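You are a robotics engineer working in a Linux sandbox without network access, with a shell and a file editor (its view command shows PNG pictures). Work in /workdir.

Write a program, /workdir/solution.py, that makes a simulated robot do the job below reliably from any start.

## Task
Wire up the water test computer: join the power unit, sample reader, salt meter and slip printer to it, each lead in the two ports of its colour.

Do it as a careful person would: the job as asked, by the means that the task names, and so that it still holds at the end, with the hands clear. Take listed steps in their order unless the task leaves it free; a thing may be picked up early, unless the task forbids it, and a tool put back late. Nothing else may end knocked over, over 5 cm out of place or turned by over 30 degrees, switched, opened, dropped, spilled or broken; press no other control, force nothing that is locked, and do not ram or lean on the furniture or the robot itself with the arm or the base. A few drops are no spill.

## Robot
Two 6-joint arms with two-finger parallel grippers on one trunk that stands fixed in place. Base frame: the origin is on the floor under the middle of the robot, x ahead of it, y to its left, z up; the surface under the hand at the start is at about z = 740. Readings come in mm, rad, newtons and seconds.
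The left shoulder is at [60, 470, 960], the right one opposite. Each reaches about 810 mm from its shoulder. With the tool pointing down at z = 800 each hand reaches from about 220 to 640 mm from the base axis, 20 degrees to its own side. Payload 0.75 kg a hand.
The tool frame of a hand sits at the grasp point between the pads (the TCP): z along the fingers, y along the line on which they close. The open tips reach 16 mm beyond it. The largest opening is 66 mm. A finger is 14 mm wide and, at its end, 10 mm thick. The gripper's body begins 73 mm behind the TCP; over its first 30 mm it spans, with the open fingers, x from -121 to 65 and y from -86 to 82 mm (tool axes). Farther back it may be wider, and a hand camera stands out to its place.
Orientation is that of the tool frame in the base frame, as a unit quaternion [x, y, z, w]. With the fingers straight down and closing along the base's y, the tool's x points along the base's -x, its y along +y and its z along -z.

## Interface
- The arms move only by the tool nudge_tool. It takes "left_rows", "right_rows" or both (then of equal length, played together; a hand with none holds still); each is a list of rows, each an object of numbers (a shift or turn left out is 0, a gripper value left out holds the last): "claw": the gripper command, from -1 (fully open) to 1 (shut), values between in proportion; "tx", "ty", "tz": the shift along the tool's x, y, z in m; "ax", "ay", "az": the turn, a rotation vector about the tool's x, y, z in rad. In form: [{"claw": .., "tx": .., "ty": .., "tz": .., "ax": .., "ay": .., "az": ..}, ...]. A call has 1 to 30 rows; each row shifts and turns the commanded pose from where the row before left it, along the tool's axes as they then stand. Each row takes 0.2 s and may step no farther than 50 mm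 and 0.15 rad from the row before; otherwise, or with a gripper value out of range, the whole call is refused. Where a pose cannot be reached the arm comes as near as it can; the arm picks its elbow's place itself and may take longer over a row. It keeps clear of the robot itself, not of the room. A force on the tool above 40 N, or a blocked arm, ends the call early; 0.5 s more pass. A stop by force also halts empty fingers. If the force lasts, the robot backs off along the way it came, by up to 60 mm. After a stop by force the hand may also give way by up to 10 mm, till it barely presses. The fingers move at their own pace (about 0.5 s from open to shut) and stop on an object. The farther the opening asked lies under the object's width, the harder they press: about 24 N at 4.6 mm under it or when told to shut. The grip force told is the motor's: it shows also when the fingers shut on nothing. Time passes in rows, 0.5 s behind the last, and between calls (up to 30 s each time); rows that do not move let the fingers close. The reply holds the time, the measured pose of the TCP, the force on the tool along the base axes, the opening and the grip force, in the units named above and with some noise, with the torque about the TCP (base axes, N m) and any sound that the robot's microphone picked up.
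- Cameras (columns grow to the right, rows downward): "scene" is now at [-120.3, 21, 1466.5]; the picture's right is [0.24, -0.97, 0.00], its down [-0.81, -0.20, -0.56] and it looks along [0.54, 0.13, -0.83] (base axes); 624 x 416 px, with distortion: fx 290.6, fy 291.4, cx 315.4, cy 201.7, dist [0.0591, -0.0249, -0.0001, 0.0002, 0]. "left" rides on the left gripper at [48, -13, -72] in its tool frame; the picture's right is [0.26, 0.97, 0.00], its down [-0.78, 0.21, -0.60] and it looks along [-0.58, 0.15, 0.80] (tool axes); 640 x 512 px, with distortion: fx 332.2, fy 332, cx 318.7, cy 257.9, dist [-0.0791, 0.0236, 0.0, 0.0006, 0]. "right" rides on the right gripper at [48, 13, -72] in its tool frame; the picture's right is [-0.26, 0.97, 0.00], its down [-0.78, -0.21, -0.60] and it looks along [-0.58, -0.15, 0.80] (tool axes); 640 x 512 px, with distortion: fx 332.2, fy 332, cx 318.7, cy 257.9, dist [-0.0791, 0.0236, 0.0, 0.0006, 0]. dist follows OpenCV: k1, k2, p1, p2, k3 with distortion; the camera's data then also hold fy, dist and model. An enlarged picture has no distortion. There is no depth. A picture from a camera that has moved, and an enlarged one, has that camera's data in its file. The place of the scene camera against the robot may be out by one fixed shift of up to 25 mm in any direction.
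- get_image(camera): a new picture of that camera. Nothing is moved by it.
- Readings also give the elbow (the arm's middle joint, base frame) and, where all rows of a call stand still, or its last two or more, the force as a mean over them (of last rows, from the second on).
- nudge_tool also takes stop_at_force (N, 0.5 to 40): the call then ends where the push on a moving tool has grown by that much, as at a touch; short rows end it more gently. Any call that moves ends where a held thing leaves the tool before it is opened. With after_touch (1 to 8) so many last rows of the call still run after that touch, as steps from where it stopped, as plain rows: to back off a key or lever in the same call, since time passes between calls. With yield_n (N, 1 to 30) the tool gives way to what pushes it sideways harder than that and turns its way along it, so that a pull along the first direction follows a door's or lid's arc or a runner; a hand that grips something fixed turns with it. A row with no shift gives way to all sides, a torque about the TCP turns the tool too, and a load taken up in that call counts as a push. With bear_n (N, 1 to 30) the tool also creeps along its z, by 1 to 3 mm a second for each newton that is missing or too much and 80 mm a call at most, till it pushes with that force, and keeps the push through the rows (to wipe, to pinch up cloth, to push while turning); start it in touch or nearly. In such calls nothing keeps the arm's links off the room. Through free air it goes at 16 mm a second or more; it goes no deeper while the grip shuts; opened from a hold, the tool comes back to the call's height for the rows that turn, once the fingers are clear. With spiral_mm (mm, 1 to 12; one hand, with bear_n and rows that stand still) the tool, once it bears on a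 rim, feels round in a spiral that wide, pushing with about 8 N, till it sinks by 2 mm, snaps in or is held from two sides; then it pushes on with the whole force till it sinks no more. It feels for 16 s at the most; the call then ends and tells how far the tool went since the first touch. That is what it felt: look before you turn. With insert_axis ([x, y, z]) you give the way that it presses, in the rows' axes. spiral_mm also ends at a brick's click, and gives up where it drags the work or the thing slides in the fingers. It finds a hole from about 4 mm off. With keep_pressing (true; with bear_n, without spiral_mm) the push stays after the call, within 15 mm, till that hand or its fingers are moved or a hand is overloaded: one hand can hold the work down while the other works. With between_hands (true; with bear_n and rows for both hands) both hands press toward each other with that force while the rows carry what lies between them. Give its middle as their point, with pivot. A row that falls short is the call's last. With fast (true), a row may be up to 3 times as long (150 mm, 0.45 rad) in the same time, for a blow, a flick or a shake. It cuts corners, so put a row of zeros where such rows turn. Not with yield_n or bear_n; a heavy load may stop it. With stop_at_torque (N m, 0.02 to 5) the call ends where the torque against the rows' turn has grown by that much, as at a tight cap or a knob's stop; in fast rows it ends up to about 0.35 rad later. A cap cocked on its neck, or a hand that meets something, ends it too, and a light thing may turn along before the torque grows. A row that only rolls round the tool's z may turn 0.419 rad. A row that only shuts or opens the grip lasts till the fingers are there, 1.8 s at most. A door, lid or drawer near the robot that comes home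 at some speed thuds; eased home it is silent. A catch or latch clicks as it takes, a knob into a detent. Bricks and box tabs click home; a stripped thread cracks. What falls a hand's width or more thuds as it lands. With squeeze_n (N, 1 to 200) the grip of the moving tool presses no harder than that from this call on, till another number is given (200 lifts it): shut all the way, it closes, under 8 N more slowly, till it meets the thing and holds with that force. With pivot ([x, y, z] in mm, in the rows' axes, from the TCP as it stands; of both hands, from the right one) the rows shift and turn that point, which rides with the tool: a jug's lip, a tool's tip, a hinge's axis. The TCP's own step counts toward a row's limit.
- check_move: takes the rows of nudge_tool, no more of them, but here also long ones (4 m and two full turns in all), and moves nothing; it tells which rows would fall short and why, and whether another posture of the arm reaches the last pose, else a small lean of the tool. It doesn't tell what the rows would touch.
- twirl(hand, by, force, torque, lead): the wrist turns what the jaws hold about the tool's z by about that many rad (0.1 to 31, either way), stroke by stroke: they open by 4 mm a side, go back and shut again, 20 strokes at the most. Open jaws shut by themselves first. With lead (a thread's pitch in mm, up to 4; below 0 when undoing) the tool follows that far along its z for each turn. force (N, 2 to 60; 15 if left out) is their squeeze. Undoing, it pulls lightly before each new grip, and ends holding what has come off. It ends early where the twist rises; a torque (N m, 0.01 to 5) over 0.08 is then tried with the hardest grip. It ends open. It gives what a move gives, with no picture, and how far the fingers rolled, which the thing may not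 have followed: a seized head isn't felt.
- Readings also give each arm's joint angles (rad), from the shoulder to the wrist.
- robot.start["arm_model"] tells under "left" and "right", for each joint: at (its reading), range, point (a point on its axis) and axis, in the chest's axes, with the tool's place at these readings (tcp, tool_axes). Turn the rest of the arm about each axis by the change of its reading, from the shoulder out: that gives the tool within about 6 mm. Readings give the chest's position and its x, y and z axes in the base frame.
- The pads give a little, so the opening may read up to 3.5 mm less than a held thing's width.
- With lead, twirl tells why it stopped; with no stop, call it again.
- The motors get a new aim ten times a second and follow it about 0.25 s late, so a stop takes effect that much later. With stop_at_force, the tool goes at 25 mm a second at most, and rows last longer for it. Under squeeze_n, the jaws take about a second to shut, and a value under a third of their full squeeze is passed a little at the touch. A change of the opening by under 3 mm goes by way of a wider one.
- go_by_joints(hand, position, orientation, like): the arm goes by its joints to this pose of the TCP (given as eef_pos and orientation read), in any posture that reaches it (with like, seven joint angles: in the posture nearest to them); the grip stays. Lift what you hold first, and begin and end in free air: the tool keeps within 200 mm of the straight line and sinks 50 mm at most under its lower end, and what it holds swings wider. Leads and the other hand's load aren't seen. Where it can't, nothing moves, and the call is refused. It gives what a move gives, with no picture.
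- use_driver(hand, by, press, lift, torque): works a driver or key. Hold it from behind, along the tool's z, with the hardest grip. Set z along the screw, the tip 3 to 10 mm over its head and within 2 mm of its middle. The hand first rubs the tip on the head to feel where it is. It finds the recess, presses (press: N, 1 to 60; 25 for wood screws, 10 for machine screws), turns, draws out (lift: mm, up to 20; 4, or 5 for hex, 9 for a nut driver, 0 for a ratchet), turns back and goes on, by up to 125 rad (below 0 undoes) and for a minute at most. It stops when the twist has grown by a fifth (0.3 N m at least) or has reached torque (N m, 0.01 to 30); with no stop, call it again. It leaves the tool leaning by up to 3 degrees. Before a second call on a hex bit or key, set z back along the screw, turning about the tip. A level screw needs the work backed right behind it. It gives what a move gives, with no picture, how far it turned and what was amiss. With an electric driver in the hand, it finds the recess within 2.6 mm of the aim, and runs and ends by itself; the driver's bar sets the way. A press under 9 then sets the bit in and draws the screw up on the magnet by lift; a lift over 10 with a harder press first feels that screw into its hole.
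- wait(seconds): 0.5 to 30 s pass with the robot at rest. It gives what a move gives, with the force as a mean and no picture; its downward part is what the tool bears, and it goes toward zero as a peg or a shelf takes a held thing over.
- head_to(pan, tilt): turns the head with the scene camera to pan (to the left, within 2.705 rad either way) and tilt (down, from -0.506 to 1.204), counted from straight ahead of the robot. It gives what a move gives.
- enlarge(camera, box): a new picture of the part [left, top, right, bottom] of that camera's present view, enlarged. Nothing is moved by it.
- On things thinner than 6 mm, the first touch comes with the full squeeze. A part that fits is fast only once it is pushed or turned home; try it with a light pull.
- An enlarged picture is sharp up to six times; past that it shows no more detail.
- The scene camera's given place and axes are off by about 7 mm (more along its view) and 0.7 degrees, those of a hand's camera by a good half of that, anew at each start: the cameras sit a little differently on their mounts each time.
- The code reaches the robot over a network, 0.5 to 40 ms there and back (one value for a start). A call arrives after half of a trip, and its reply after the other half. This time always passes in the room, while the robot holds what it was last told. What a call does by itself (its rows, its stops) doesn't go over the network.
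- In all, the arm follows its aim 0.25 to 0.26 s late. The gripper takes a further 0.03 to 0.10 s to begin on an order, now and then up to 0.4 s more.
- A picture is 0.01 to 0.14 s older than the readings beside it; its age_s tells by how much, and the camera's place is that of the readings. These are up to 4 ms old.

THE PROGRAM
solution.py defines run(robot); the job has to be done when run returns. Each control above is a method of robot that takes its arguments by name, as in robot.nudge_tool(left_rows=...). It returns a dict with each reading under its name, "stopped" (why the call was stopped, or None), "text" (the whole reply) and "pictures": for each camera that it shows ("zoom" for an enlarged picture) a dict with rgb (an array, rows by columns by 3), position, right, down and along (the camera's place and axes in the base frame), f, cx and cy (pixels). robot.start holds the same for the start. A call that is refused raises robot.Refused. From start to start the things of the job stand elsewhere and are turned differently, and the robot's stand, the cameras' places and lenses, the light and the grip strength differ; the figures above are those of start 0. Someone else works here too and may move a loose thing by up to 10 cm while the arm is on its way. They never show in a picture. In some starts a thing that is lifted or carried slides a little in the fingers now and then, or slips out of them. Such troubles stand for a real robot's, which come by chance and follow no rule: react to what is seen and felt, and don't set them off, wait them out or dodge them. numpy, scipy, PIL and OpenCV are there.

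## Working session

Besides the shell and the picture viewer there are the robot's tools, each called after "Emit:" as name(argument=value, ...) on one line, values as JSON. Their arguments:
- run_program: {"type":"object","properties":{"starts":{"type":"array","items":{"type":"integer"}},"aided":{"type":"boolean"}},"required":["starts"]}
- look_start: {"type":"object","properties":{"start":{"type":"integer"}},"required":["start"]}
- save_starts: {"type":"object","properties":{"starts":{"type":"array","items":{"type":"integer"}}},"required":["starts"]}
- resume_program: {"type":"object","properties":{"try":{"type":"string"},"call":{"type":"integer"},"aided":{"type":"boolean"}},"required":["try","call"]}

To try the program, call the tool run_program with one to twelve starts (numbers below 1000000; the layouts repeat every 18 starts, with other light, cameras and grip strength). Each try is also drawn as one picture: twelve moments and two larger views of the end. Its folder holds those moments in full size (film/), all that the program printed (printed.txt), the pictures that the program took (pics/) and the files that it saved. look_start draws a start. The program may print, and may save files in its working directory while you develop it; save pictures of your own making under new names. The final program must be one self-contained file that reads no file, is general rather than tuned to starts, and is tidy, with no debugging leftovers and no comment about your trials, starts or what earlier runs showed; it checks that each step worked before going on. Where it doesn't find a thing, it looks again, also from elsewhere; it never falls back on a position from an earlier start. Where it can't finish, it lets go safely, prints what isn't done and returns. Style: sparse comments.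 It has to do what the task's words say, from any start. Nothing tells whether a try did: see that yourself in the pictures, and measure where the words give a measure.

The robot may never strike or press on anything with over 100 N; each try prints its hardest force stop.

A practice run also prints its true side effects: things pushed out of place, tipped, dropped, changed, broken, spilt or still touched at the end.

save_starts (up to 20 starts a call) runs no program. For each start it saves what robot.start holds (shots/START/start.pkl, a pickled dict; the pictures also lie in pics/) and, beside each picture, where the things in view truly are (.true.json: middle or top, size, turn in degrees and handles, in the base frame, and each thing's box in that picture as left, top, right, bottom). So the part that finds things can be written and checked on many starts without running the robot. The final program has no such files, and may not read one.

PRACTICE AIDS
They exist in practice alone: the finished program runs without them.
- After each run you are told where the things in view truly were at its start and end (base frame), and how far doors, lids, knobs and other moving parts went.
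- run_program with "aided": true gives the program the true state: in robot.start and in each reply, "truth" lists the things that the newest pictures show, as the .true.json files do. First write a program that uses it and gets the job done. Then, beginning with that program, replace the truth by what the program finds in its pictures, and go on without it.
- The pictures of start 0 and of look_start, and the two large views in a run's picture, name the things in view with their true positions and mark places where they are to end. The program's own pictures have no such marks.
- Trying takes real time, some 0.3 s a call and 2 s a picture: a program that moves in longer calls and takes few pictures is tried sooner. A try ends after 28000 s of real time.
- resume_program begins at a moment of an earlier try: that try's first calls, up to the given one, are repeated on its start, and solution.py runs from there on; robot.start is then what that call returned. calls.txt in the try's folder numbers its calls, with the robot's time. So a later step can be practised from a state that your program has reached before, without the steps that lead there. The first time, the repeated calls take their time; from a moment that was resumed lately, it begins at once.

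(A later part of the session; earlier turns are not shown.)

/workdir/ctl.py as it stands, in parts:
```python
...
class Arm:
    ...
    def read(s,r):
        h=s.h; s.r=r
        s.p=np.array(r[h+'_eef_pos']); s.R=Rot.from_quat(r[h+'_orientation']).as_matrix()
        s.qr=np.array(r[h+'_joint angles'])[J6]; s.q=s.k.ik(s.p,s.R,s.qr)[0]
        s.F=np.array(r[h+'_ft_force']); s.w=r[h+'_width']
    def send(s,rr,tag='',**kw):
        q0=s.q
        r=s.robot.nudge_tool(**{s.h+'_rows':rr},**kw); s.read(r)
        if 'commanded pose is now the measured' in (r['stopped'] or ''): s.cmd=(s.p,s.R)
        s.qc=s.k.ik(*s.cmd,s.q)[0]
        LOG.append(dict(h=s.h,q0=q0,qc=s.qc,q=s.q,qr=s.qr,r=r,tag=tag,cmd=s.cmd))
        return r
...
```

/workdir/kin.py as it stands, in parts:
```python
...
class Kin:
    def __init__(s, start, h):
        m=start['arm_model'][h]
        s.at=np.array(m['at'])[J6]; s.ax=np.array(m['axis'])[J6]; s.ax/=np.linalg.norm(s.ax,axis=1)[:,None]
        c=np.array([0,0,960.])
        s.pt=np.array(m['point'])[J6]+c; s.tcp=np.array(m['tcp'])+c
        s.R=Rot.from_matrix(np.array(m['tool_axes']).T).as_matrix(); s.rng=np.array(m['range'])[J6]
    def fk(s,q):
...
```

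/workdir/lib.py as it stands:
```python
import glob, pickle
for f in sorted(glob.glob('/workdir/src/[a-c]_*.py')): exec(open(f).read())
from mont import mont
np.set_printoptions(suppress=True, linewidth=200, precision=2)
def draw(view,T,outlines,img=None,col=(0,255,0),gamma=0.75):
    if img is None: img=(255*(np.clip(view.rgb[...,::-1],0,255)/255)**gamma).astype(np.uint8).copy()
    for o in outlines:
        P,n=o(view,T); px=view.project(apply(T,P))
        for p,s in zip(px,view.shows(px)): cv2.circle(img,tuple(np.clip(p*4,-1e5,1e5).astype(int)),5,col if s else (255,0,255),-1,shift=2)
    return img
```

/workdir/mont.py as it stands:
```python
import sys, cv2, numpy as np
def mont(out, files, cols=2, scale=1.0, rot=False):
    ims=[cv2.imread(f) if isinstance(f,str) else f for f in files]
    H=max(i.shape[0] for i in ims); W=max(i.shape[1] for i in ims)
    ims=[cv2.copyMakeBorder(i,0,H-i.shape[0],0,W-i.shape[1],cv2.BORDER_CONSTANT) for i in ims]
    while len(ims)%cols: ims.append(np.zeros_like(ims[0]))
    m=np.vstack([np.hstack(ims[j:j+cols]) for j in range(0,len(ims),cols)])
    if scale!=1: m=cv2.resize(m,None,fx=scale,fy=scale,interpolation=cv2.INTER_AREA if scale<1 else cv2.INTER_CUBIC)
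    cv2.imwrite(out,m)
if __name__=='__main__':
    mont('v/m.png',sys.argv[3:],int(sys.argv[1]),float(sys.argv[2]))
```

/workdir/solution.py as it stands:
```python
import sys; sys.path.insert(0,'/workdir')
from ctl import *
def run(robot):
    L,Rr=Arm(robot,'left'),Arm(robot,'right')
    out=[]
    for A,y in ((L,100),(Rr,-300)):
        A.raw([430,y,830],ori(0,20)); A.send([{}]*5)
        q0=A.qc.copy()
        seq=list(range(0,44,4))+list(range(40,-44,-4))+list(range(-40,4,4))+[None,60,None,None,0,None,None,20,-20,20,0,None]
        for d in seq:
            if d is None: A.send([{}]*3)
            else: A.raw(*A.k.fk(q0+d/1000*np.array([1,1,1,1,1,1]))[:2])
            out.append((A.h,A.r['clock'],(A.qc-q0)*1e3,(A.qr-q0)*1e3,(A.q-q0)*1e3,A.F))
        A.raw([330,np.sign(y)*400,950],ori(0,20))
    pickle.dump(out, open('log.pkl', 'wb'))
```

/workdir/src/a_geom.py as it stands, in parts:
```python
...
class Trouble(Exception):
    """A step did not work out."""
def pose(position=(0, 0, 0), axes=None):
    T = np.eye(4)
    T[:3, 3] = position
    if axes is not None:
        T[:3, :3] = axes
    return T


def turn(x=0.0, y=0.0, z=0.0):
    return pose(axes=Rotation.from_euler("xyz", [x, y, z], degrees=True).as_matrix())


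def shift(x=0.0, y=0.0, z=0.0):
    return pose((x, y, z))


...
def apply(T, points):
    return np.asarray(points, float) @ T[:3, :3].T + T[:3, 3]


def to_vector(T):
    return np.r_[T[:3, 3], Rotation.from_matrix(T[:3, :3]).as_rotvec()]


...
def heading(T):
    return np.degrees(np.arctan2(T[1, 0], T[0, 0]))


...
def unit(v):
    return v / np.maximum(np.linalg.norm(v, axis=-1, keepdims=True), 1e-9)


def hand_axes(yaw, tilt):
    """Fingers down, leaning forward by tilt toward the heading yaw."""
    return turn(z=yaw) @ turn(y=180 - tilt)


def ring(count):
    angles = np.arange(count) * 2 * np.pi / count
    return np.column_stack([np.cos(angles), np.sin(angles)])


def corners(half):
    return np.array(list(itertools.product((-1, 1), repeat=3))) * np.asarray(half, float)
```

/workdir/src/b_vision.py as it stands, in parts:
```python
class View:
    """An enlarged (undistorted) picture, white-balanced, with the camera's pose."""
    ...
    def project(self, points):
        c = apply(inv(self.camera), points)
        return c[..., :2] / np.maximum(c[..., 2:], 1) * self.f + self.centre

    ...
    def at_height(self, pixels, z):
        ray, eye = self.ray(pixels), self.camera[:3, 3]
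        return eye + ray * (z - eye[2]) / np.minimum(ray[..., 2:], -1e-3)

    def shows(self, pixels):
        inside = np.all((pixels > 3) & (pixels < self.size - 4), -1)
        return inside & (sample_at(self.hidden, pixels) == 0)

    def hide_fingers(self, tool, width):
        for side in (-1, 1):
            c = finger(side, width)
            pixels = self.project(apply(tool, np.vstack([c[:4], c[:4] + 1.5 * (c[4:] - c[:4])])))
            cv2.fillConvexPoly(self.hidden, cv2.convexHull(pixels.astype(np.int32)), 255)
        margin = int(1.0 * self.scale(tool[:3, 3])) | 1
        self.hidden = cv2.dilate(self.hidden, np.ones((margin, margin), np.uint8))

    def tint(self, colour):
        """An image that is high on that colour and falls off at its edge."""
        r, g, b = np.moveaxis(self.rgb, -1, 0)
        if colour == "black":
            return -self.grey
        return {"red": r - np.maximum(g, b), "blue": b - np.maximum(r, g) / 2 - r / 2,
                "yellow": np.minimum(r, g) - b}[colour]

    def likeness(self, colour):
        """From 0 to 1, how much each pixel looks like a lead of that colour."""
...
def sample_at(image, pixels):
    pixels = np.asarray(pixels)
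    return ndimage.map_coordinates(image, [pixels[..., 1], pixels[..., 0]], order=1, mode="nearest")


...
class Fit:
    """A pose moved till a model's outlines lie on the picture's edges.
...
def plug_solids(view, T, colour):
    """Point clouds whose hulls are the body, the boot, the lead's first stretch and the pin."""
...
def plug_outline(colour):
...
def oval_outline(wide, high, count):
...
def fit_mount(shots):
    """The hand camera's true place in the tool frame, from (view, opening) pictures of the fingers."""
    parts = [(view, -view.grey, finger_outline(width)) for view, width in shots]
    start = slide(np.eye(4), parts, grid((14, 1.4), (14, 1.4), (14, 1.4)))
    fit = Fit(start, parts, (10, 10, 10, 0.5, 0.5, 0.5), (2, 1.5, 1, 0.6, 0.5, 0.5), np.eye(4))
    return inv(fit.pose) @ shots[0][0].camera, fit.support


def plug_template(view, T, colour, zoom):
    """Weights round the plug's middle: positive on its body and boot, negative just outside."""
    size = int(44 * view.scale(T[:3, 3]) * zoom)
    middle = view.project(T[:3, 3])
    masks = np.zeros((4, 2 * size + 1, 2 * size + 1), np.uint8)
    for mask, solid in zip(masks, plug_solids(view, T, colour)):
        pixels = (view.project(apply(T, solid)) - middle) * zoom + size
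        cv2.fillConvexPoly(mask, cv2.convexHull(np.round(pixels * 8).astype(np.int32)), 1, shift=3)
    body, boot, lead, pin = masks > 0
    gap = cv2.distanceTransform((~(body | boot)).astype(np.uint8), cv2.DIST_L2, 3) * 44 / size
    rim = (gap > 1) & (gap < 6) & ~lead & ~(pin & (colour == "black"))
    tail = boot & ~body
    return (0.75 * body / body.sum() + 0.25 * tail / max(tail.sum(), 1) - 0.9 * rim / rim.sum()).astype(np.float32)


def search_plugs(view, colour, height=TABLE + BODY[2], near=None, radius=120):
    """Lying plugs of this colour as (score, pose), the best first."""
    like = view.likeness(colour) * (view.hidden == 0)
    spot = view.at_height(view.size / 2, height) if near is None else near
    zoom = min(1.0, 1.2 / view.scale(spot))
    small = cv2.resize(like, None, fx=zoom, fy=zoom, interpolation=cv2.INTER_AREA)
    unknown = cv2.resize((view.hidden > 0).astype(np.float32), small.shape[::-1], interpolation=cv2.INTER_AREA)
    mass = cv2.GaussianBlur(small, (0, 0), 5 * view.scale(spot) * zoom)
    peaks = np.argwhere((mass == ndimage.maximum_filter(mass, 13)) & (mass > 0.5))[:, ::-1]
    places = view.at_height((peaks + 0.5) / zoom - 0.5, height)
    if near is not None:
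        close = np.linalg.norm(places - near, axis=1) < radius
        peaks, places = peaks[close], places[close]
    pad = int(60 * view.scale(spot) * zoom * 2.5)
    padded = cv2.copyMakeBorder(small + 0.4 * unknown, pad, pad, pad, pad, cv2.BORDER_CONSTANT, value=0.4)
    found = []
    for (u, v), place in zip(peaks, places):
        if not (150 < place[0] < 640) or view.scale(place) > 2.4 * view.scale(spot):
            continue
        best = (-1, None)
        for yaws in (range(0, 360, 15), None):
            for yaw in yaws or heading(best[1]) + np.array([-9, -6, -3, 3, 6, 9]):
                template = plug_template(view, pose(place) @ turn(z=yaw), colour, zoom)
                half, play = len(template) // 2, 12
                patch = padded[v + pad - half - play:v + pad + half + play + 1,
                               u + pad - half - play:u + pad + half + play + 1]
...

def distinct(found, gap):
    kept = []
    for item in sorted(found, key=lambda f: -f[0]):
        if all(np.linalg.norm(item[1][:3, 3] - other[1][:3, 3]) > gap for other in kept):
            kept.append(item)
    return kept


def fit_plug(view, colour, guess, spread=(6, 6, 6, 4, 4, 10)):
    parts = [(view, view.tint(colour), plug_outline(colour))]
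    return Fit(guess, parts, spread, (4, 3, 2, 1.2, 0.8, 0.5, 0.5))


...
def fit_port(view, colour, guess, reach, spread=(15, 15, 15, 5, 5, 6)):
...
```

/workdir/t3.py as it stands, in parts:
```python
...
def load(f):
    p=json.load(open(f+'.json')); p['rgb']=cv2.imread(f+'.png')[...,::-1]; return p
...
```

View /workdir/v/m.png

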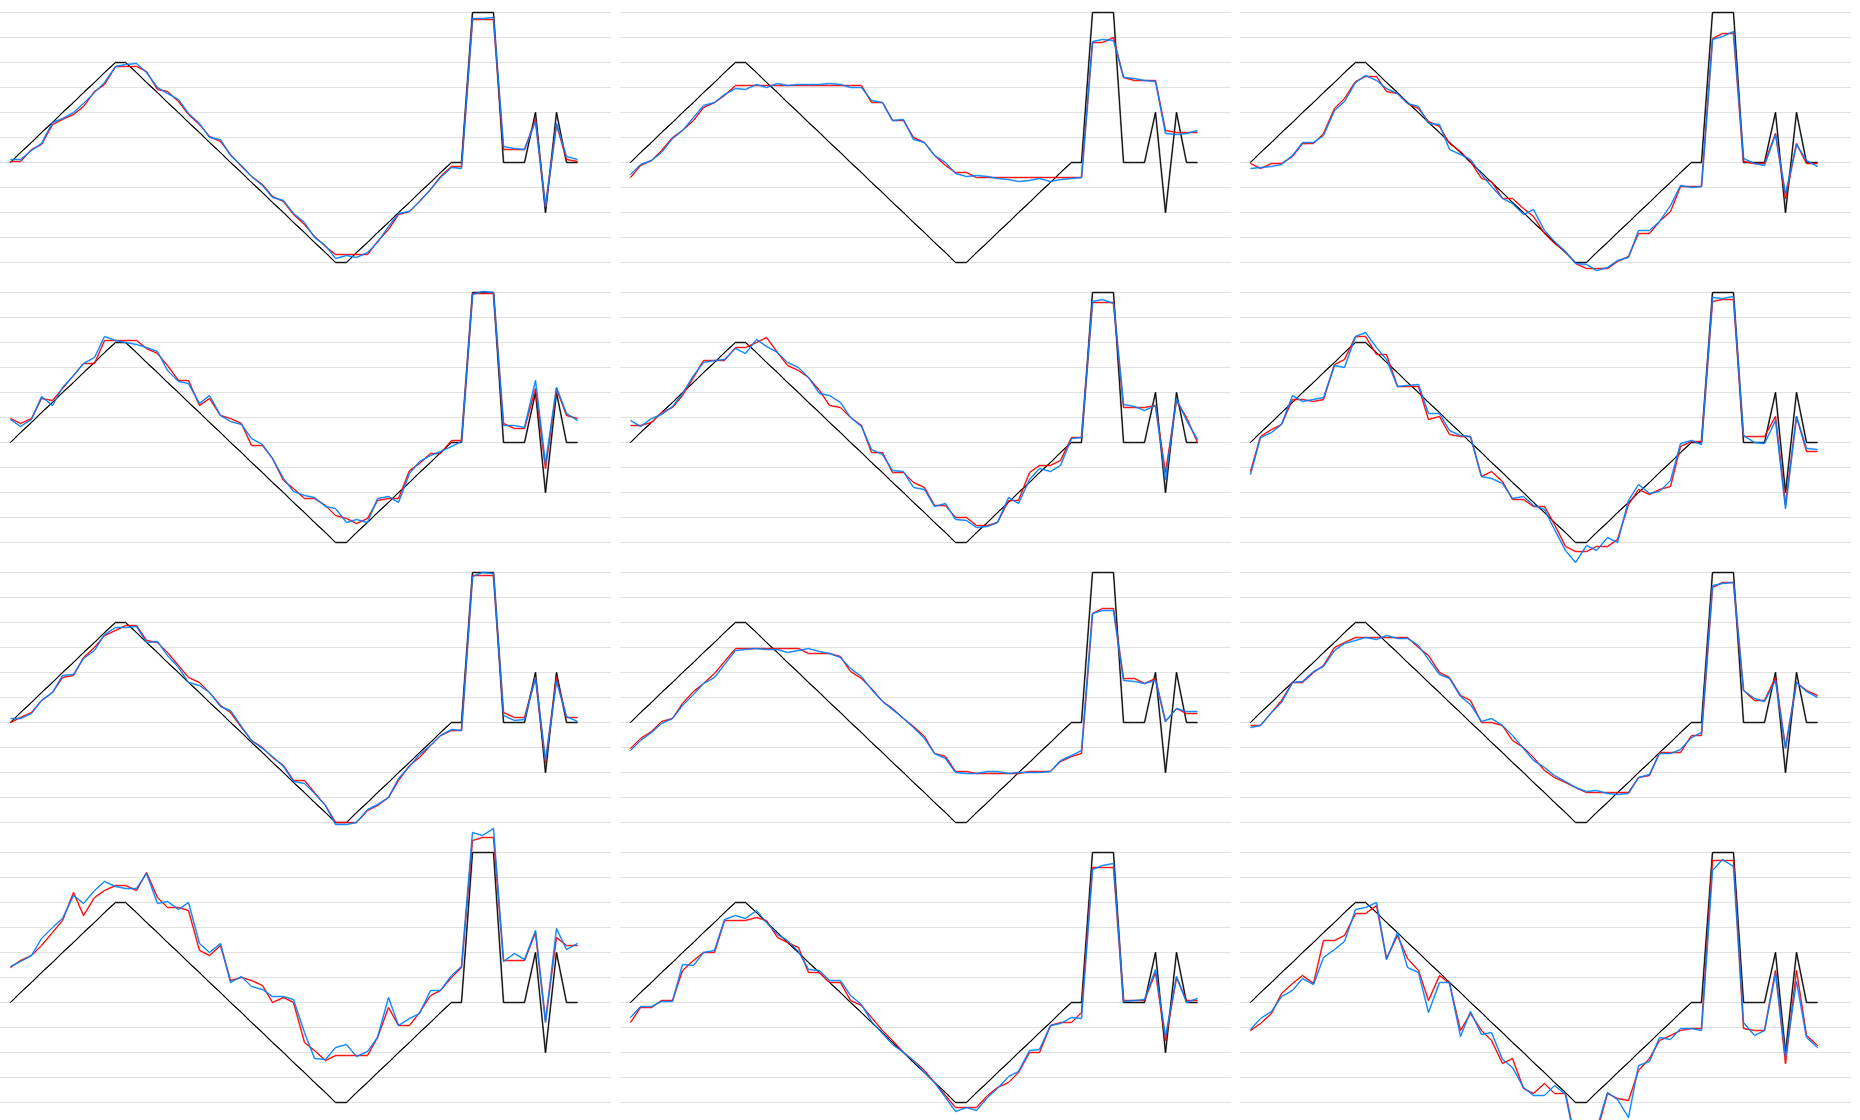

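```bash
cd /workdir; python3 - <<'EOF'
s=open('src/b_vision.py').read()
s+='''

def search_ports(view, colour):
    """Free ports of this colour on upright faces toward the robot, as (score, pose)."""
    level = TABLE + PORT_HEIGHT
    pale = view.rgb.min(2)
    inside = np.clip(1.6 - 2 * view.grey / np.median(view.grey), 0, 1) if colour == "black" else view.likeness(colour)
    middle = view.at_height(view.size / 2, level)
    half = int(18 * view.scale(middle))

    def band(radius):
        mask = np.zeros((2 * half + 1, 2 * half + 1), np.float32)
        pixels = view.project(middle + np.column_stack([np.zeros(48), ring(48) * radius])) - view.project(middle)
        np.add.at(mask, tuple(np.clip(np.round(pixels + half).astype(int), 0, 2 * half).T[::-1]), 1 / 48)
        return mask

    response = cv2.filter2D(pale, -1, band(DISC + 0.7) - band(DISC - 3.5)) * cv2.filter2D(inside, -1, band(11))
    peaks = np.argwhere((response == ndimage.maximum_filter(response, half)) & (response > 5))
    found = []
    for peak in sorted(peaks, key=lambda p: -response[tuple(p)])[:8]:
        guess = pose(view.at_height(peak[::-1], level))
        fit = Fit(guess, [(view, -pale, oval_outline(DISC - 0.4, DISC - 0.4, 48))], (25, 25, 25, 1, 1, 3), (3, 2, 1.5))
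        points = np.column_stack([np.zeros(48), ring(48)])
        rim, within = (view.project(apply(fit.pose, points * r)) for r in (DISC + 0.6, DISC - 3.5))
        step = sample_at(pale, rim) - sample_at(pale, within)
        score = np.mean((step > max(0.35 * np.median(step), 12)) * sample_at(inside, within) * view.shows(rim))
        if score > 0.6:
            found.append((score + 0.2 * fit.support, pose(view.at_height(view.project(fit.pose[:3, 3]), level))))
    return found
'''
open('src/b_vision.py','w').write(s)
EOF
cat > src/c_arm.py <<'EOF'


class Arm:
    """One arm: kinematics, moves that allow for the joints' friction, and its camera."""

    def __init__(self, robot, side):
        self.robot, self.side = robot, side
        self.sign = 1 if side == "left" else -1
        model, chest = robot.start["arm_model"][side], np.array(robot.start["chest position"])
        self.used = [i for i, axis in enumerate(model["axis"]) if np.any(axis)]
        self.zero, self.limits, self.axes, self.points = (
            np.array(model[key], float)[self.used] for key in ("at", "range", "axis", "point"))
        self.axes, self.points = unit(self.axes), self.points + chest
        self.zero_tool = pose(model["tcp"] + chest, Rotation.from_matrix(np.transpose(model["tool_axes"])).as_matrix())
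        # A joint moves only while its command leads it by more than these amounts (rad; falling, rising).
        self.lag = np.array([[-2.5, -24, -5, -3, -3, -1.5], [2.5, 11, 5, 3, 3, 1.5]]) / 1000
        self.mount = None
        self.read(robot.start)
        self.command = self.tool

    def forward(self, joints):
        T, axes, points = np.eye(4), [], []
        for axis, point, angle in zip(self.axes, self.points, joints - self.zero):
            axes.append(T[:3, :3] @ axis)
            points.append(apply(T, point))
            R = cv2.Rodrigues(axis * angle)[0]
            T = T @ pose(point - R @ point, R)
        T = T @ self.zero_tool
        return T, np.vstack([np.cross(axes, T[:3, 3] - points).T, np.transpose(axes)])

    def solve(self, target, seed=None):
        """Joint angles for a tool pose, and by how many mm they miss it."""
        joints = np.array(self.joints if seed is None else seed, float)
        weight = np.repeat([1, 200], 3)
        for _ in range(40):
            T, J = self.forward(joints)
            miss = np.r_[target[:3, 3] - T[:3, 3], cv2.Rodrigues(target[:3, :3] @ T[:3, :3].T)[0].ravel()] * weight
            if np.linalg.norm(miss) < 0.01:
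                break
            J = J * weight[:, None]
            step = J.T @ np.linalg.solve(J @ J.T + 9 * np.eye(6), miss)
            joints = np.clip(joints + step * min(1, 0.4 / np.abs(step).max()), *self.limits.T)
        return joints, np.linalg.norm(miss)

    def read(self, reply):
        self.reply = reply
        self.tool = pose(reply[self.side + "_eef_pos"], Rotation.from_quat(reply[self.side + "_orientation"]).as_matrix())
        self.width = reply[self.side + "_width"]
        self.force = np.array(reply[self.side + "_ft_force"])
        self.joints = self.solve(self.tool, np.array(reply[self.side + "_joint angles"])[self.used])[0]

    def lead(self):
        """How far each joint's command is ahead of the joint."""
        return self.solve(self.command)[0] - self.joints

    def rows(self, path, pace=25.0):
        rows, last = [], self.command
        for target in path:
            start, swing = last, to_vector(inv(last) @ target)[3:]
            way = target[:3, 3] - start[:3, 3]
            count = int(max(np.linalg.norm(way) / pace, np.linalg.norm(swing) / 0.12)) + 1
            for share in np.arange(1, count + 1) / count:
                now = pose(start[:3, 3] + share * way, start[:3, :3] @ Rotation.from_rotvec(share * swing).as_matrix())
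                step = to_vector(inv(last) @ now) / [1000, 1000, 1000, 1, 1, 1]
                rows.append(dict(zip(("tx", "ty", "tz", "ax", "ay", "az"), step.tolist())))
                last = now
        return rows

    def send(self, rows, **options):
        reply = self.robot.nudge_tool(**{self.side + "_rows": rows}, **options)
        self.read(reply)
        if "commanded pose" in reply["text"]:
            self.command = self.tool
        return reply

    def drive(self, path, pace=25.0, opening=None, **options):
        """Commands these poses in turn, as they are."""
        rows = self.rows(path, pace)
        if opening is not None:
            rows[0]["claw"] = 1 - opening / 33
        self.command = path[-1]
        for first in range(0, len(rows), 30):
            reply = self.send(rows[first:first + 30], **options)
            if reply["stopped"]:
                self.command = self.tool
                raise Trouble(f"the {self.side} arm was stopped: {reply['stopped']}")
        return reply

    def aim(self, target, seed=None):
        """The command that brings the joints to this pose in spite of their friction."""
        goal = self.solve(target, seed)[0]
        start = self.joints if seed is None else seed
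        way = goal - start
        lead = np.where(way > 0, self.lag[1], self.lag[0])
        if seed is None:
            lead = np.where(np.abs(way) < 0.0012, np.clip(self.lead(), *self.lag), lead)
        return self.forward(goal + lead)[0], goal

    def move(self, *targets, pace=25.0, opening=None):
        path, seed = [], None
        for target in targets:
            command, goal = self.aim(target, seed)
            path.append(command)
            before, seed = self.joints if seed is None else seed, goal
        self.drive(path, pace, opening)
        self.learn_lag(self.joints - before)

    def learn_lag(self, way):
        lead = self.lead()
        for j in range(6):
            edge = int(way[j] > 0 if abs(way[j]) > 0.0025 else lead[j] > self.lag[:, j].mean())
            change = lead[j] - self.lag[edge, j]
            if abs(way[j]) > 0.0025 or change * (2 * edge - 1) > 0:
                self.lag[edge if j == 1 else slice(None), j] += 0.5 * np.clip(change, -0.015, 0.015)

    def grip(self, opening):
        self.send([{"claw": 1 - opening / 33}])

    def picture(self, box):
        return self.robot.enlarge(camera=self.side, box=[int(v) for v in box])["pictures"]["zoom"]

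    def calibrate(self):
        """Finds where the camera truly sits from how it sees the fingers."""
        shots = []
        for opening in (66, 34):
            self.grip(opening)
            view = View(self.picture((120, 80, 520, 400)))
            view.camera = shots[0][0].camera if shots else inv(self.tool) @ view.given
            shots.append((view, self.width))
        self.mount, support = fit_mount(shots)
        self.nominal = shots[0][0].camera
        self.lens = self.robot.start["pictures"][self.side]
        return support

    def look(self, point, radius):
        """A view round this point, so many mm to each side, with the fingers masked."""
        c = apply(inv(self.tool @ self.mount), point)
        size = np.array(self.lens["rgb"].shape[1::-1])
        scale = self.lens["f"] / max(c[2], 30)
        half = size / 2 * np.clip(2 * radius * scale / size[1], 1 / 6, 1)
        middle = np.clip(c[:2] * scale + [self.lens["cx"], self.lens["cy"]], half, size - half)
        view = View(self.picture(np.r_[middle - half, middle + half]), self.tool @ self.mount)
        view.hide_fingers(self.tool, self.width)
        return view
EOF
cat > t4.py <<'EOF'
from lib import *
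import json,time
for d in sorted(glob.glob('runs/007*')):
    V=[View(e['pic']) for e in pickle.load(open(d+'/P.pkl','rb')) if e['tag']=='tile']
    t=time.time()
    for col in COLOURS:
        print(col,'ports',[(round(float(s),2),T[:2,3].astype(int).tolist()) for s,T in distinct(sum((search_ports(v,col) for v in V),[]),20)],
          'plugs',[(round(float(s),2),T[:2,3].astype(int).tolist(),int(heading(T))) for s,T in distinct(sum((search_plugs(v,col) for v in V),[]),20)])
    print(time.time()-t)
EOF
python3 t4.py
```

```text
black ports [(1.18, [515, 426]), (1.17, [544, 129])] plugs [(0.87, [483, 63], 23), (0.73, [410, 194], 33), (0.71, [565, -258], 162), (0.65, [550, 453], 63), (0.64, [511, 419], 95), (0.59, [525, -660], 159), (0.58, [537, -492], 144), (0.58, [548, -69], 105), (0.56, [538, 715], 29), (0.56, [534, 373], -129), (0.56, [602, 407], -177), (0.56, [574, 41], 135), (0.55, [591, 743], 23), (0.53, [553, 103], 102), (0.53, [554, 153], -144), (0.52, [510, 294], -93), (0.52, [552, -29], -105), (0.52, [510, 315], -93), (0.51, [637, -274], 177), (0.49, [600, -113], -162), (0.49, [574, 165], 12), (0.49, [612, 205], -3), (0.47, [579, 199], -168), (0.45, [618, 506], -171), (0.45, [532, -302], -87), (0.45, [356, 165], -152), (0.4, [510, -486], 174)]
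red ports [(1.17, [545, -181]), (1.17, [544, 68])] plugs [(0.98, [445, -163], -3), (0.97, [440, -315], -3), (0.66, [575, 76], 92), (0.64, [571, -183], 117)]
blue ports [(1.2, [518, 279]), (1.16, [544, 6])] plugs [(0.98, [416, 401], -24), (0.98, [352, 263], -24), (0.67, [576, 12], 89), (0.66, [543, 287], -126), (0.52, [563, -237], 159), (0.49, [558, -143], 89)]
yellow ports [(1.19, [540, -327]), (1.17, [544, -54])] plugs [(0.98, [438, -13], 15), (0.97, [401, 134], 15), (0.69, [566, -338], 129), (0.62, [576, -62], -90), (0.4, [309, 109], 15)]
105.5417046546936
black ports [(1.19, [494, 383]), (1.18, [513, 90])] plugs [(0.87, [447, 186], -18), (0.86, [402, 42], -18), (0.69, [638, 153], -9), (0.63, [526, -118], -56), (0.63, [530, 407], 50), (0.6, [496, -655], -30), (0.6, [539, -309], 156), (0.59, [524, 62], 95), (0.59, [630, -323], -3), (0.57, [525, -63], 89), (0.57, [533, -536], 141), (0.56, [638, -459], -59), (0.56, [488, 389], -90), (0.56, [588, -690], 159), (0.54, [585, 163], -168), (0.52, [543, 0], 132), (0.51, [545, -134], -12), (0.49, [522, 112], 75), (0.48, [541, 149], 0), (0.48, [597, 456], -177), (0.47, [387, 205], 165), (0.46, [493, -374], 83), (0.45, [501, 236], -84), (0.44, [534, 325], -152), (0.44, [497, -334], -93), (0.43, [648, 350], 168), (0.43, [313, 222], 180)]
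red ports [(1.19, [514, 29]), (1.19, [500, -228])] plugs [(0.97, [352, -240], 15), (0.97, [392, -389], 15), (0.7, [544, 35], 86), (0.67, [534, -245], -59)]
blue ports [(1.19, [507, 227]), (1.18, [514, -31])] plugs [(0.98, [447, 280], 0), (0.97, [447, 431], 0), (0.66, [533, 232], -117), (0.58, [545, -38], -84), (0.54, [514, -179], -168), (0.52, [513, -254], 159), (0.51, [517, -284], 153)]
yellow ports [(1.19, [501, -365]), (1.18, [515, -93])] plugs [(0.99, [436, -180], 9), (0.99, [412, -29], 9), (0.66, [527, -376], 113), (0.62, [544, -102], -93)]
64.5475583076477
black ports [(1.18, [508, 495]), (1.16, [518, 201])] plugs [(0.78, [467, 18], 21), (0.7, [543, 524], 56), (0.67, [544, -196], 174), (0.66, [403, 162], 21), (0.65, [565, 461], -149), (0.64, [404, -436], 171), (0.64, [334, -436], 171), (0.63, [589, -209], 174), (0.63, [501, 490], 92), (0.6, [511, 373], 89), (0.6, [521, -7], -69), (0.59, [525, 438], -162), (0.59, [508, -446], -33), (0.58, [289, -435], 168), (0.57, [546, 111], 138), (0.56, [526, 174], 98), (0.53, [501, 771], -152), (0.51, [519, 30], 99), (0.51, [546, -44], -30), (0.5, [523, 229], 75), (0.49, [581, 276], 12), (0.48, [565, -749], -15), (0.48, [506, -279], 86), (0.47, [388, -90], -15), (0.46, [301, 114], -155), (0.46, [505, -683], 168), (0.46, [536, 260], -171), (0.44, [514, -225], 80), (0.44, [636, -539], 144), (0.44, [333, 128], 23), (0.43, [586, -714], 159), (0.43, [555, 211], -108), (0.43, [511, 306], 86), (0.42, [331, -38], -171), (0.41, [412, -7], 20)]
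red ports [(1.17, [525, -117]), (1.17, [517, 137])] plugs [(0.96, [425, -265], -12), (0.95, [458, -111], -12), (0.68, [545, 139], -114), (0.64, [557, -130], -81), (0.43, [364, -89], 165), (0.42, [322, -84], 171), (0.41, [363, -253], -18), (0.41, [337, -248], -15), (0.41, [307, -235], 159)]
blue ports [(1.18, [520, 347]), (1.17, [517, 73])] plugs [(0.96, [350, 352], -6), (0.94, [367, 510], -6), (0.73, [546, 359], -123), (0.71, [546, 81], 89), (0.55, [540, -68], -168), (0.54, [540, -173], 159), (0.41, [570, -183], 165)]
yellow ports [(1.19, [517, -268]), (1.17, [516, 10])] plugs [(0.91, [378, -71], -6), (0.91, [412, 76], -9), (0.66, [546, -276], 102), (0.66, [546, 15], 92), (0.42, [282, 92], -171), (0.41, [305, -62], -15)]
29.73688006401062
```

```bash
cd /workdir; python3 - <<'EOF'
s=open('src/b_vision.py').read()
a=s.index('def plug_template'); b=s.index('def distinct')
s=s[:a]+'''def plug_template(view, T, colour, zoom):
    """Weights round the plug's middle: positive on body, boot and lead, negative just outside."""
    size = int(44 * view.scale(T[:3, 3]) * zoom)
    middle = view.project(T[:3, 3])
    masks = np.zeros((5, 2 * size + 1, 2 * size + 1), np.uint8)
    core = corners((7, 1.3, 1.3)) + [BOOT[1][0] - 7, 0, 0]
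    for mask, solid in zip(masks, (*plug_solids(view, T, colour), core)):
        pixels = (view.project(apply(T, solid)) - middle) * zoom + size
        cv2.fillConvexPoly(mask, cv2.convexHull(np.round(pixels * 8).astype(np.int32)), 1, shift=3)
    body, boot, lead, pin, core = masks > 0
    gap = cv2.distanceTransform((~(body | boot)).astype(np.uint8), cv2.DIST_L2, 3) * 44 / size
    rim = (gap > 1) & (gap < 6) & ~lead & ~(pin & (colour == "black"))
    parts = ((0.72, body), (0.16, boot & ~body), (0.12, core & ~body & ~boot), (-0.9, rim))
    return sum(weight * mask / max(mask.sum(), 1) for weight, mask in parts).astype(np.float32)


def search_plugs(view, colour, allowed, spot=None, height=TABLE + BODY[2]):
    """Lying plugs of this colour at allowed places, as (score, pose), the best first."""
    scale = view.scale(view.at_height(view.size / 2, height) if spot is None else spot)
    zoom = min(1.0, 1.2 / scale)
    small, unknown = (cv2.resize(image.astype(np.float32), None, fx=zoom, fy=zoom, interpolation=cv2.INTER_AREA)
                      for image in (view.likeness(colour) * (view.hidden == 0), view.hidden > 0))
    mass = cv2.GaussianBlur(small, (0, 0), 5 * scale * zoom)
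    blob = mass - 0.6 * cv2.GaussianBlur(small, (0, 0), 16 * scale * zoom)
    peaks = np.argwhere((blob == ndimage.maximum_filter(blob, 11)) & (mass > 0.45))
    peaks = peaks[np.argsort(-blob[tuple(peaks.T)])][:, ::-1]
    places = view.at_height((peaks + 0.5) / zoom - 0.5, height)
    pad = int(150 * scale * zoom)
    padded = cv2.copyMakeBorder(small + 0.4 * unknown, pad, pad, pad, pad, cv2.BORDER_CONSTANT, value=0.4)

    def match(peak, place, yaw):
        template = plug_template(view, pose(place) @ turn(z=yaw), colour, zoom)
        play = 12
        low, high = peak + pad - len(template) // 2 - play, peak + pad + len(template) // 2 + play + 1
        scores = cv2.matchTemplate(padded[low[1]:high[1], low[0]:high[0]], template, cv2.TM_CCORR)
        _, score, _, at = cv2.minMaxLoc(scores)
        return score, pose(view.at_height((peak + at - play + 0.5) / zoom - 0.5, height)) @ turn(z=yaw)

    found = []
    for peak, place in [c for c in zip(peaks, places) if allowed(c[1]) and view.scale(c[1]) < 2.4 * scale][:8]:
        rough = max((match(peak, place, yaw) for yaw in range(0, 360, 15)), key=lambda m: m[0])[1]
        found.append(max((match(peak, place, heading(rough) + d) for d in range(-9, 10, 3)), key=lambda m: m[0]))
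    return distinct([f for f in found if f[0] > 0.4], 17)


'''+s[b:]
s=s.replace('''    def tint(self, colour):''','''    def hide_plug(self, T, colour):
        for solid in plug_solids(self, T, colour):
            outline = cv2.convexHull(self.project(apply(T, solid)).astype(np.int32))
            cv2.fillConvexPoly(self.hidden, outline, 255)
            cv2.polylines(self.hidden, [outline], True, 255, int(1.6 * self.scale(T[:3, 3])) + 1)

    def tint(self, colour):''')
open('src/b_vision.py','w').write(s)
EOF
cat > src/d_task.py <<'EOF'


PARK = (290, 480, 980)
CRUISE = 835.0


def grasp_frame(tilt):
    """The tool's pose in the plug's frame."""
    return shift(-1, 0, -3.5) @ hand_axes(0, tilt) @ shift(z=-16)


def raised(T, height):
    return shift(z=height) @ T


def level(T):
    return pose(T[:3, 3]) @ turn(z=heading(T))


class Job:
    def __init__(self, robot):
        self.robot = robot
        self.arms = [Arm(robot, side) for side in ("left", "right")]
        self.ports = {}

    def park(self, arm):
        home = pose(np.multiply(PARK, (1, arm.sign, 1))) @ hand_axes(0, 0)
        arm.move(raised(arm.tool, max(0, 860 - arm.tool[2, 3])), home, pace=40)

    def travel(self, arm, target, opening=None):
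        over = raised(target, max(0, CRUISE - target[2, 3]))
        arm.move(raised(arm.tool, max(0, CRUISE - arm.tool[2, 3])), over, target, pace=35, opening=opening)

    def scene_views(self):
        views = []
        whole = View(self.robot.get_image(camera="scene")["pictures"]["scene"])
        for y in (390, 30, -330):
            middle = whole.project([400, y, TABLE])
            box = np.r_[middle - (84, 56), middle + (84, 56)]
            views.append(View(self.robot.enlarge(camera="scene", box=[int(v) for v in box])["pictures"]["zoom"]))
        return views

    def survey_plugs(self, views, colour):
        ys, xs = np.array(sorted((T[1, 3], T[0, 3]) for pair in self.ports.values() for T in pair)).T
        allowed = lambda p: 200 < p[0] < np.interp(p[1], ys, xs) - 12 and ys[0] - 150 < p[1] < ys[-1] + 200
        return distinct(sum((search_plugs(v, colour, allowed) for v in views), []), 20)

    def sight_port(self, arm, colour, guess):
        stand = lambda T: level(T) @ shift(-75, 0, 25) @ hand_axes(0, 20)
        self.travel(arm, stand(guess), opening=66)
        fit = fit_port(arm.look(guess[:3, 3], 60), colour, guess, 32, (25, 25, 25, 5, 5, 8))
        note("port", arm.side, colour, to_vector(inv(guess) @ fit.pose), fit.support, fit.count)
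        return fit.pose

    def pick(self, arm, colour, guess, tilt):
        self.travel(arm, raised(guess @ grasp_frame(tilt), 55), opening=44)
        view = arm.look(guess[:3, 3], 70)
        found = search_plugs(view, colour, lambda p: np.linalg.norm(p - guess[:3, 3]) < 60, guess[:3, 3])
        plug = fit_plug(view, colour, found[0][1]).pose
        note("plug", colour, found[0][0], to_vector(inv(guess) @ plug))
        arm.move(raised(level(plug) @ grasp_frame(tilt), 22), opening=34)
        fit = fit_plug(arm.look(plug[:3, 3], 34), colour, level(plug), (3, 3, 3, 3, 3, 4))
        note("plug2", to_vector(inv(plug) @ fit.pose), fit.support)
        plug = fit.pose
        target = level(plug) @ grasp_frame(tilt)
        arm.move(raised(target, 3))
        for _ in range(3):
            miss = arm.tool[:3, 3] - target[:3, 3]
            note("miss", miss)
            if miss[2] < 1 and np.linalg.norm(miss) < 3:
                break
            arm.move(target)
        held = inv(arm.tool) @ plug
        arm.grip(0)
        note("grip", arm.width, arm.reply["left_finger_force"], arm.reply["stopped"])
        arm.move(raised(arm.tool, 45))
        fit = self.fit_held(arm, colour, held)
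        note("held", to_vector(inv(held) @ inv(arm.tool) @ fit.pose), to_vector(grasp_frame(tilt) @ inv(arm.tool) @ fit.pose), fit.support, fit.count, fit.doubt)
        return inv(arm.tool) @ fit.pose

    def fit_held(self, arm, colour, held):
        pitch = np.degrees(np.arctan2(held[2, 0], -held[0, 0]))
        expected = arm.tool @ pose(held[:3, 3] * [1, 0, 1]) @ turn(y=180 + pitch)
        view = arm.look(expected[:3, 3], 30)
        parts = [(view, view.tint(colour), plug_outline(colour))]
        return Fit(expected, parts, (3, 0.5, 3, 1, 4, 1), (3, 2, 1.2, 0.8, 0.5, 0.5))

    def insert(self, arm, colour, held, port):
        nose = held @ shift(BODY[0] + PIN[colour][0])
        def at(gap):
            aim = port
            if colour not in FLAT_PINS:
                aim = port @ turn(x=-np.degrees(np.arctan2(port[2, 1], port[2, 2])))
            return aim @ shift(-gap) @ inv(nose)
        self.travel(arm, at(40))
        for gap in (22, 12, 5, 3):
            view = arm.look(port[:3, 3], 32)
            view.hide_plug(arm.tool @ held, colour)
            fit = fit_port(view, colour, port, 6, (4, 4, 4, 2, 2, 2))
            note("near", to_vector(inv(port) @ fit.pose), fit.support, fit.count, "tip", to_vector(inv(fit.pose) @ arm.tool @ nose))
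            port = fit.pose
            arm.move(at(gap))
        note("tip", to_vector(inv(port) @ arm.tool @ nose), arm.force)
        if MODE[0] == "plain":
            for gap in (-2, -6, -10, -14, -18):
                arm.drive([arm.aim(at(gap))[0]] if gap == -2 else [shift(*(4 * port[:3, 0])) @ arm.command], pace=2)
                note("push", gap, to_vector(inv(port) @ arm.tool @ nose), arm.force, extra(arm.reply))
        else:
            arm.send([{}] * 5, bear_n=12, spiral_mm=3, insert_axis=(arm.tool[:3, :3].T @ port[:3, 0]).tolist())
            note("spiral", to_vector(inv(port) @ arm.tool @ nose), arm.force, extra(arm.reply))
        fit = self.fit_held(arm, colour, held)
        note("held", to_vector(inv(held) @ inv(arm.tool) @ fit.pose), fit.support, fit.count)
        arm.drive([arm.tool])
        arm.grip(32)
        note("let go", to_vector(inv(port) @ arm.tool @ nose), arm.force, extra(arm.reply))
        arm.move(raised(arm.tool, 30))
        view = arm.look(port[:3, 3], 45)
        fit = fit_plug(view, colour, port @ shift(-BODY[0]))
        note("seat", to_vector(inv(port @ shift(-BODY[0])) @ fit.pose), fit.support)

    def run(self):
        for arm in self.arms:
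            arm.move(pose((300, 400 * arm.sign, 930)) @ hand_axes(0, -15), pace=40)
            note("calibration", arm.calibrate())
            self.park(arm)
        self.robot.head_to(pan=0.03, tilt=0.95)
        views = self.scene_views()
        for colour in COLOURS:
            self.ports[colour] = sorted((T for _, T in distinct(sum((search_ports(v, colour) for v in views), []), 20)[:2]), key=lambda T: -T[1, 3])
        for colour, k, side, mode in (("blue", 0, 0, "plain"), ("black", 1, 0, "spiral"), ("red", 1, 1, "plain"), ("yellow", 1, 1, "spiral")):
            MODE[0] = mode
            arm = self.arms[side]
            plugs = sorted((T for _, T in self.survey_plugs(self.scene_views(), colour)[:2]), key=lambda T: -T[1, 3])
            port = self.sight_port(arm, colour, self.ports[colour][k])
            held = self.pick(arm, colour, plugs[k], 20)
            self.insert(arm, colour, held, port)
            self.park(arm)
        self.scene_views()


MODE = [0]


def run(robot):
    Job(robot).run()
EOF
cat > src/z_debug.py <<'EOF'


import os, pickle, time
np.set_printoptions(suppress=True, linewidth=200, precision=1)
_calls = [0]; _pics = [0]


def _fmt(a):
    if isinstance(a, np.ndarray):
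        if a.shape == (4, 4): return "<%d %d %d y%d>" % (*a[:3, 3], heading(a))
        if a.shape == (6,) and np.abs(a[3:]).max() < 3.2 and not getattr(a, "raw", 0): a = a * [1, 1, 1, 57.3, 57.3, 57.3]
        return "[" + " ".join("%.1f" % v for v in a.ravel()) + "]"
    if isinstance(a, (float, np.floating)): return "%.2f" % a
    if isinstance(a, (list, tuple)): return "(" + ", ".join(_fmt(x) for x in a) + ")"
    return str(a)


def note(*a):
    print("#%d p%d" % (_calls[0], _pics[0]), *[_fmt(x) for x in a], flush=True)


def extra(r):
    return [l for l in r["text"].split("\n") if not l.startswith(("left", "right", "chest", "head", "clock"))]


_fit = Fit.__init__; _last = []
def _fit2(self, start, parts, *a, **k):
    _fit(self, start, parts, *a, **k)
    view = parts[0][0]
    if getattr(view, "number", None) is None: return
    img = getattr(view, "drawn", None)
    if img is None:
        img = view.drawn = (255 * (np.clip(view.rgb[..., ::-1], 0, 255) / 255) ** 0.75).astype(np.uint8).copy()
    img = img.copy()
    for v, _, o in parts:
        if v is view:
            px = v.project(apply(self.pose, o(v, self.pose)[0]))
            for p, s in zip(px, v.shows(px)):
                cv2.circle(img, tuple(np.clip(p * 4, -1e5, 1e5).astype(int).tolist()), 5, (0, 255, 0) if s else (255, 0, 255), -1, shift=2)
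    cv2.putText(img, "p%d s%.2f" % (view.number, self.support), (5, 25), 0, 0.8, (0, 255, 255), 2)
    cv2.imwrite("dbg/%03d.jpg" % view.number, img)
Fit.__init__ = _fit2

_look = Arm.look
def _look2(self, *a, **k):
    v = _look(self, *a, **k); _pics[0] += 1; v.number = _pics[0]
    cv2.imwrite("dbg/%03d.jpg" % v.number, np.clip(v.rgb[..., ::-1], 0, 255).astype(np.uint8))
    pickle.dump(dict(pic=_last[0], camera=v.camera, tool=self.tool, width=self.width, side=self.side), open("dbg/%03d.pkl" % v.number, "wb"))
    return v
Arm.look = _look2


class _Robot:
    def __init__(self, r): self.r = r; self.start = r.start; self.Refused = r.Refused
    def __getattr__(self, n):
        f = getattr(self.r, n)
        def g(**k):
            _calls[0] += 1
            out = f(**k)
            if n == "enlarge": _last[:] = [out["pictures"]["zoom"]]
            if n in ("nudge_tool", "go_by_joints", "wait") and extra(out): note("!!", extra(out))
            return out
        return g


_run = run
def run(robot):
    os.makedirs("dbg", exist_ok=True)
    import sys
    out = sys.stdout; sys.stdout = open("log.txt", "w")
    try: _run(_Robot(robot))
    finally:
        sys.stdout.close(); sys.stdout = out
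        print("".join(l for l in open("log.txt") if not l.startswith("#"))[-600:])
EOF
cat > build.sh <<'EOF'
#!/bin/bash
cd /workdir; cat src/[a-y]_*.py src/z_debug.py > solution.py; python3 -m py_compile solution.py
EOF
chmod +x build.sh; ./build.sh
```

```text
(no output)
```

Emit:
run_program(starts=[0])

```text
start 0: the program ran to its end; ended at 150 s after 157 calls; force stops 0; side effects: none; picture: runs/009_start0/film.png
truly, at the start (base frame, mm): blue lead middle [258.0, 400.0, 743.0]; blue plug middle [399.0, 420.0, 747.0], turned -115.0 degrees; blue plug middle [335.0, 280.0, 747.0], turned -115.0 degrees; black lead middle [325.0, 88.0, 743.0]; black plug middle [395.0, 211.0, 747.0], turned -60.0 degrees; black plug middle [469.0, 77.0, 747.0], turned -66.0 degrees; yellow lead middle [286.0, 43.0, 744.0]; yellow plug middle [386.0, 149.0, 747.0], turned -75.0 degrees; yellow plug middle [424.0, -1.0, 747.0], turned -76.0 degrees; red lead middle [306.0, -227.0, 743.0]; red plug middle [431.0, -154.0, 747.0], turned -92.0 degrees; red plug middle [426.0, -308.0, 747.0], turned -92.0 degrees; sample reader middle [578.0, 295.0, 791.0], turned -90.0 degrees; salt meter middle [605.0, -172.0, 780.0], turned -90.0 degrees; test computer middle [605.0, 50.0, 877.0], turned -90.0 degrees
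truly, at the end (base frame, mm): blue lead middle [319.0, 343.0, 751.0]; blue plug middle [488.0, 295.0, 780.0], turned -90.0 degrees; blue plug middle [335.0, 278.0, 747.0], turned -106.0 degrees; black lead middle [361.0, 113.0, 750.0]; black plug middle [392.0, 211.0, 747.0], turned -66.0 degrees; black plug middle [514.0, 143.0, 780.0], turned -90.0 degrees; yellow lead middle [400.0, -152.0, 755.0]; yellow plug middle [382.0, 78.0, 748.0], turned -5.0 degrees; yellow plug middle [512.0, -321.0, 780.0], turned -87.0 degrees; red lead middle [359.0, -176.0, 750.0]; red plug middle [431.0, -152.0, 747.0], turned -107.0 degrees; red plug middle [516.0, -172.0, 780.0], turned -90.0 degrees; power unit middle [575.0, 454.0, 783.0], turned -83.0 degrees; reagent tablet box middle [350.0, 740.0, 748.0], turned 7.0 degrees; sample reader middle [578.0, 295.0, 791.0], turned -90.0 degrees; slip printer middle [601.0, -317.0, 805.0], turned -87.0 degrees
```

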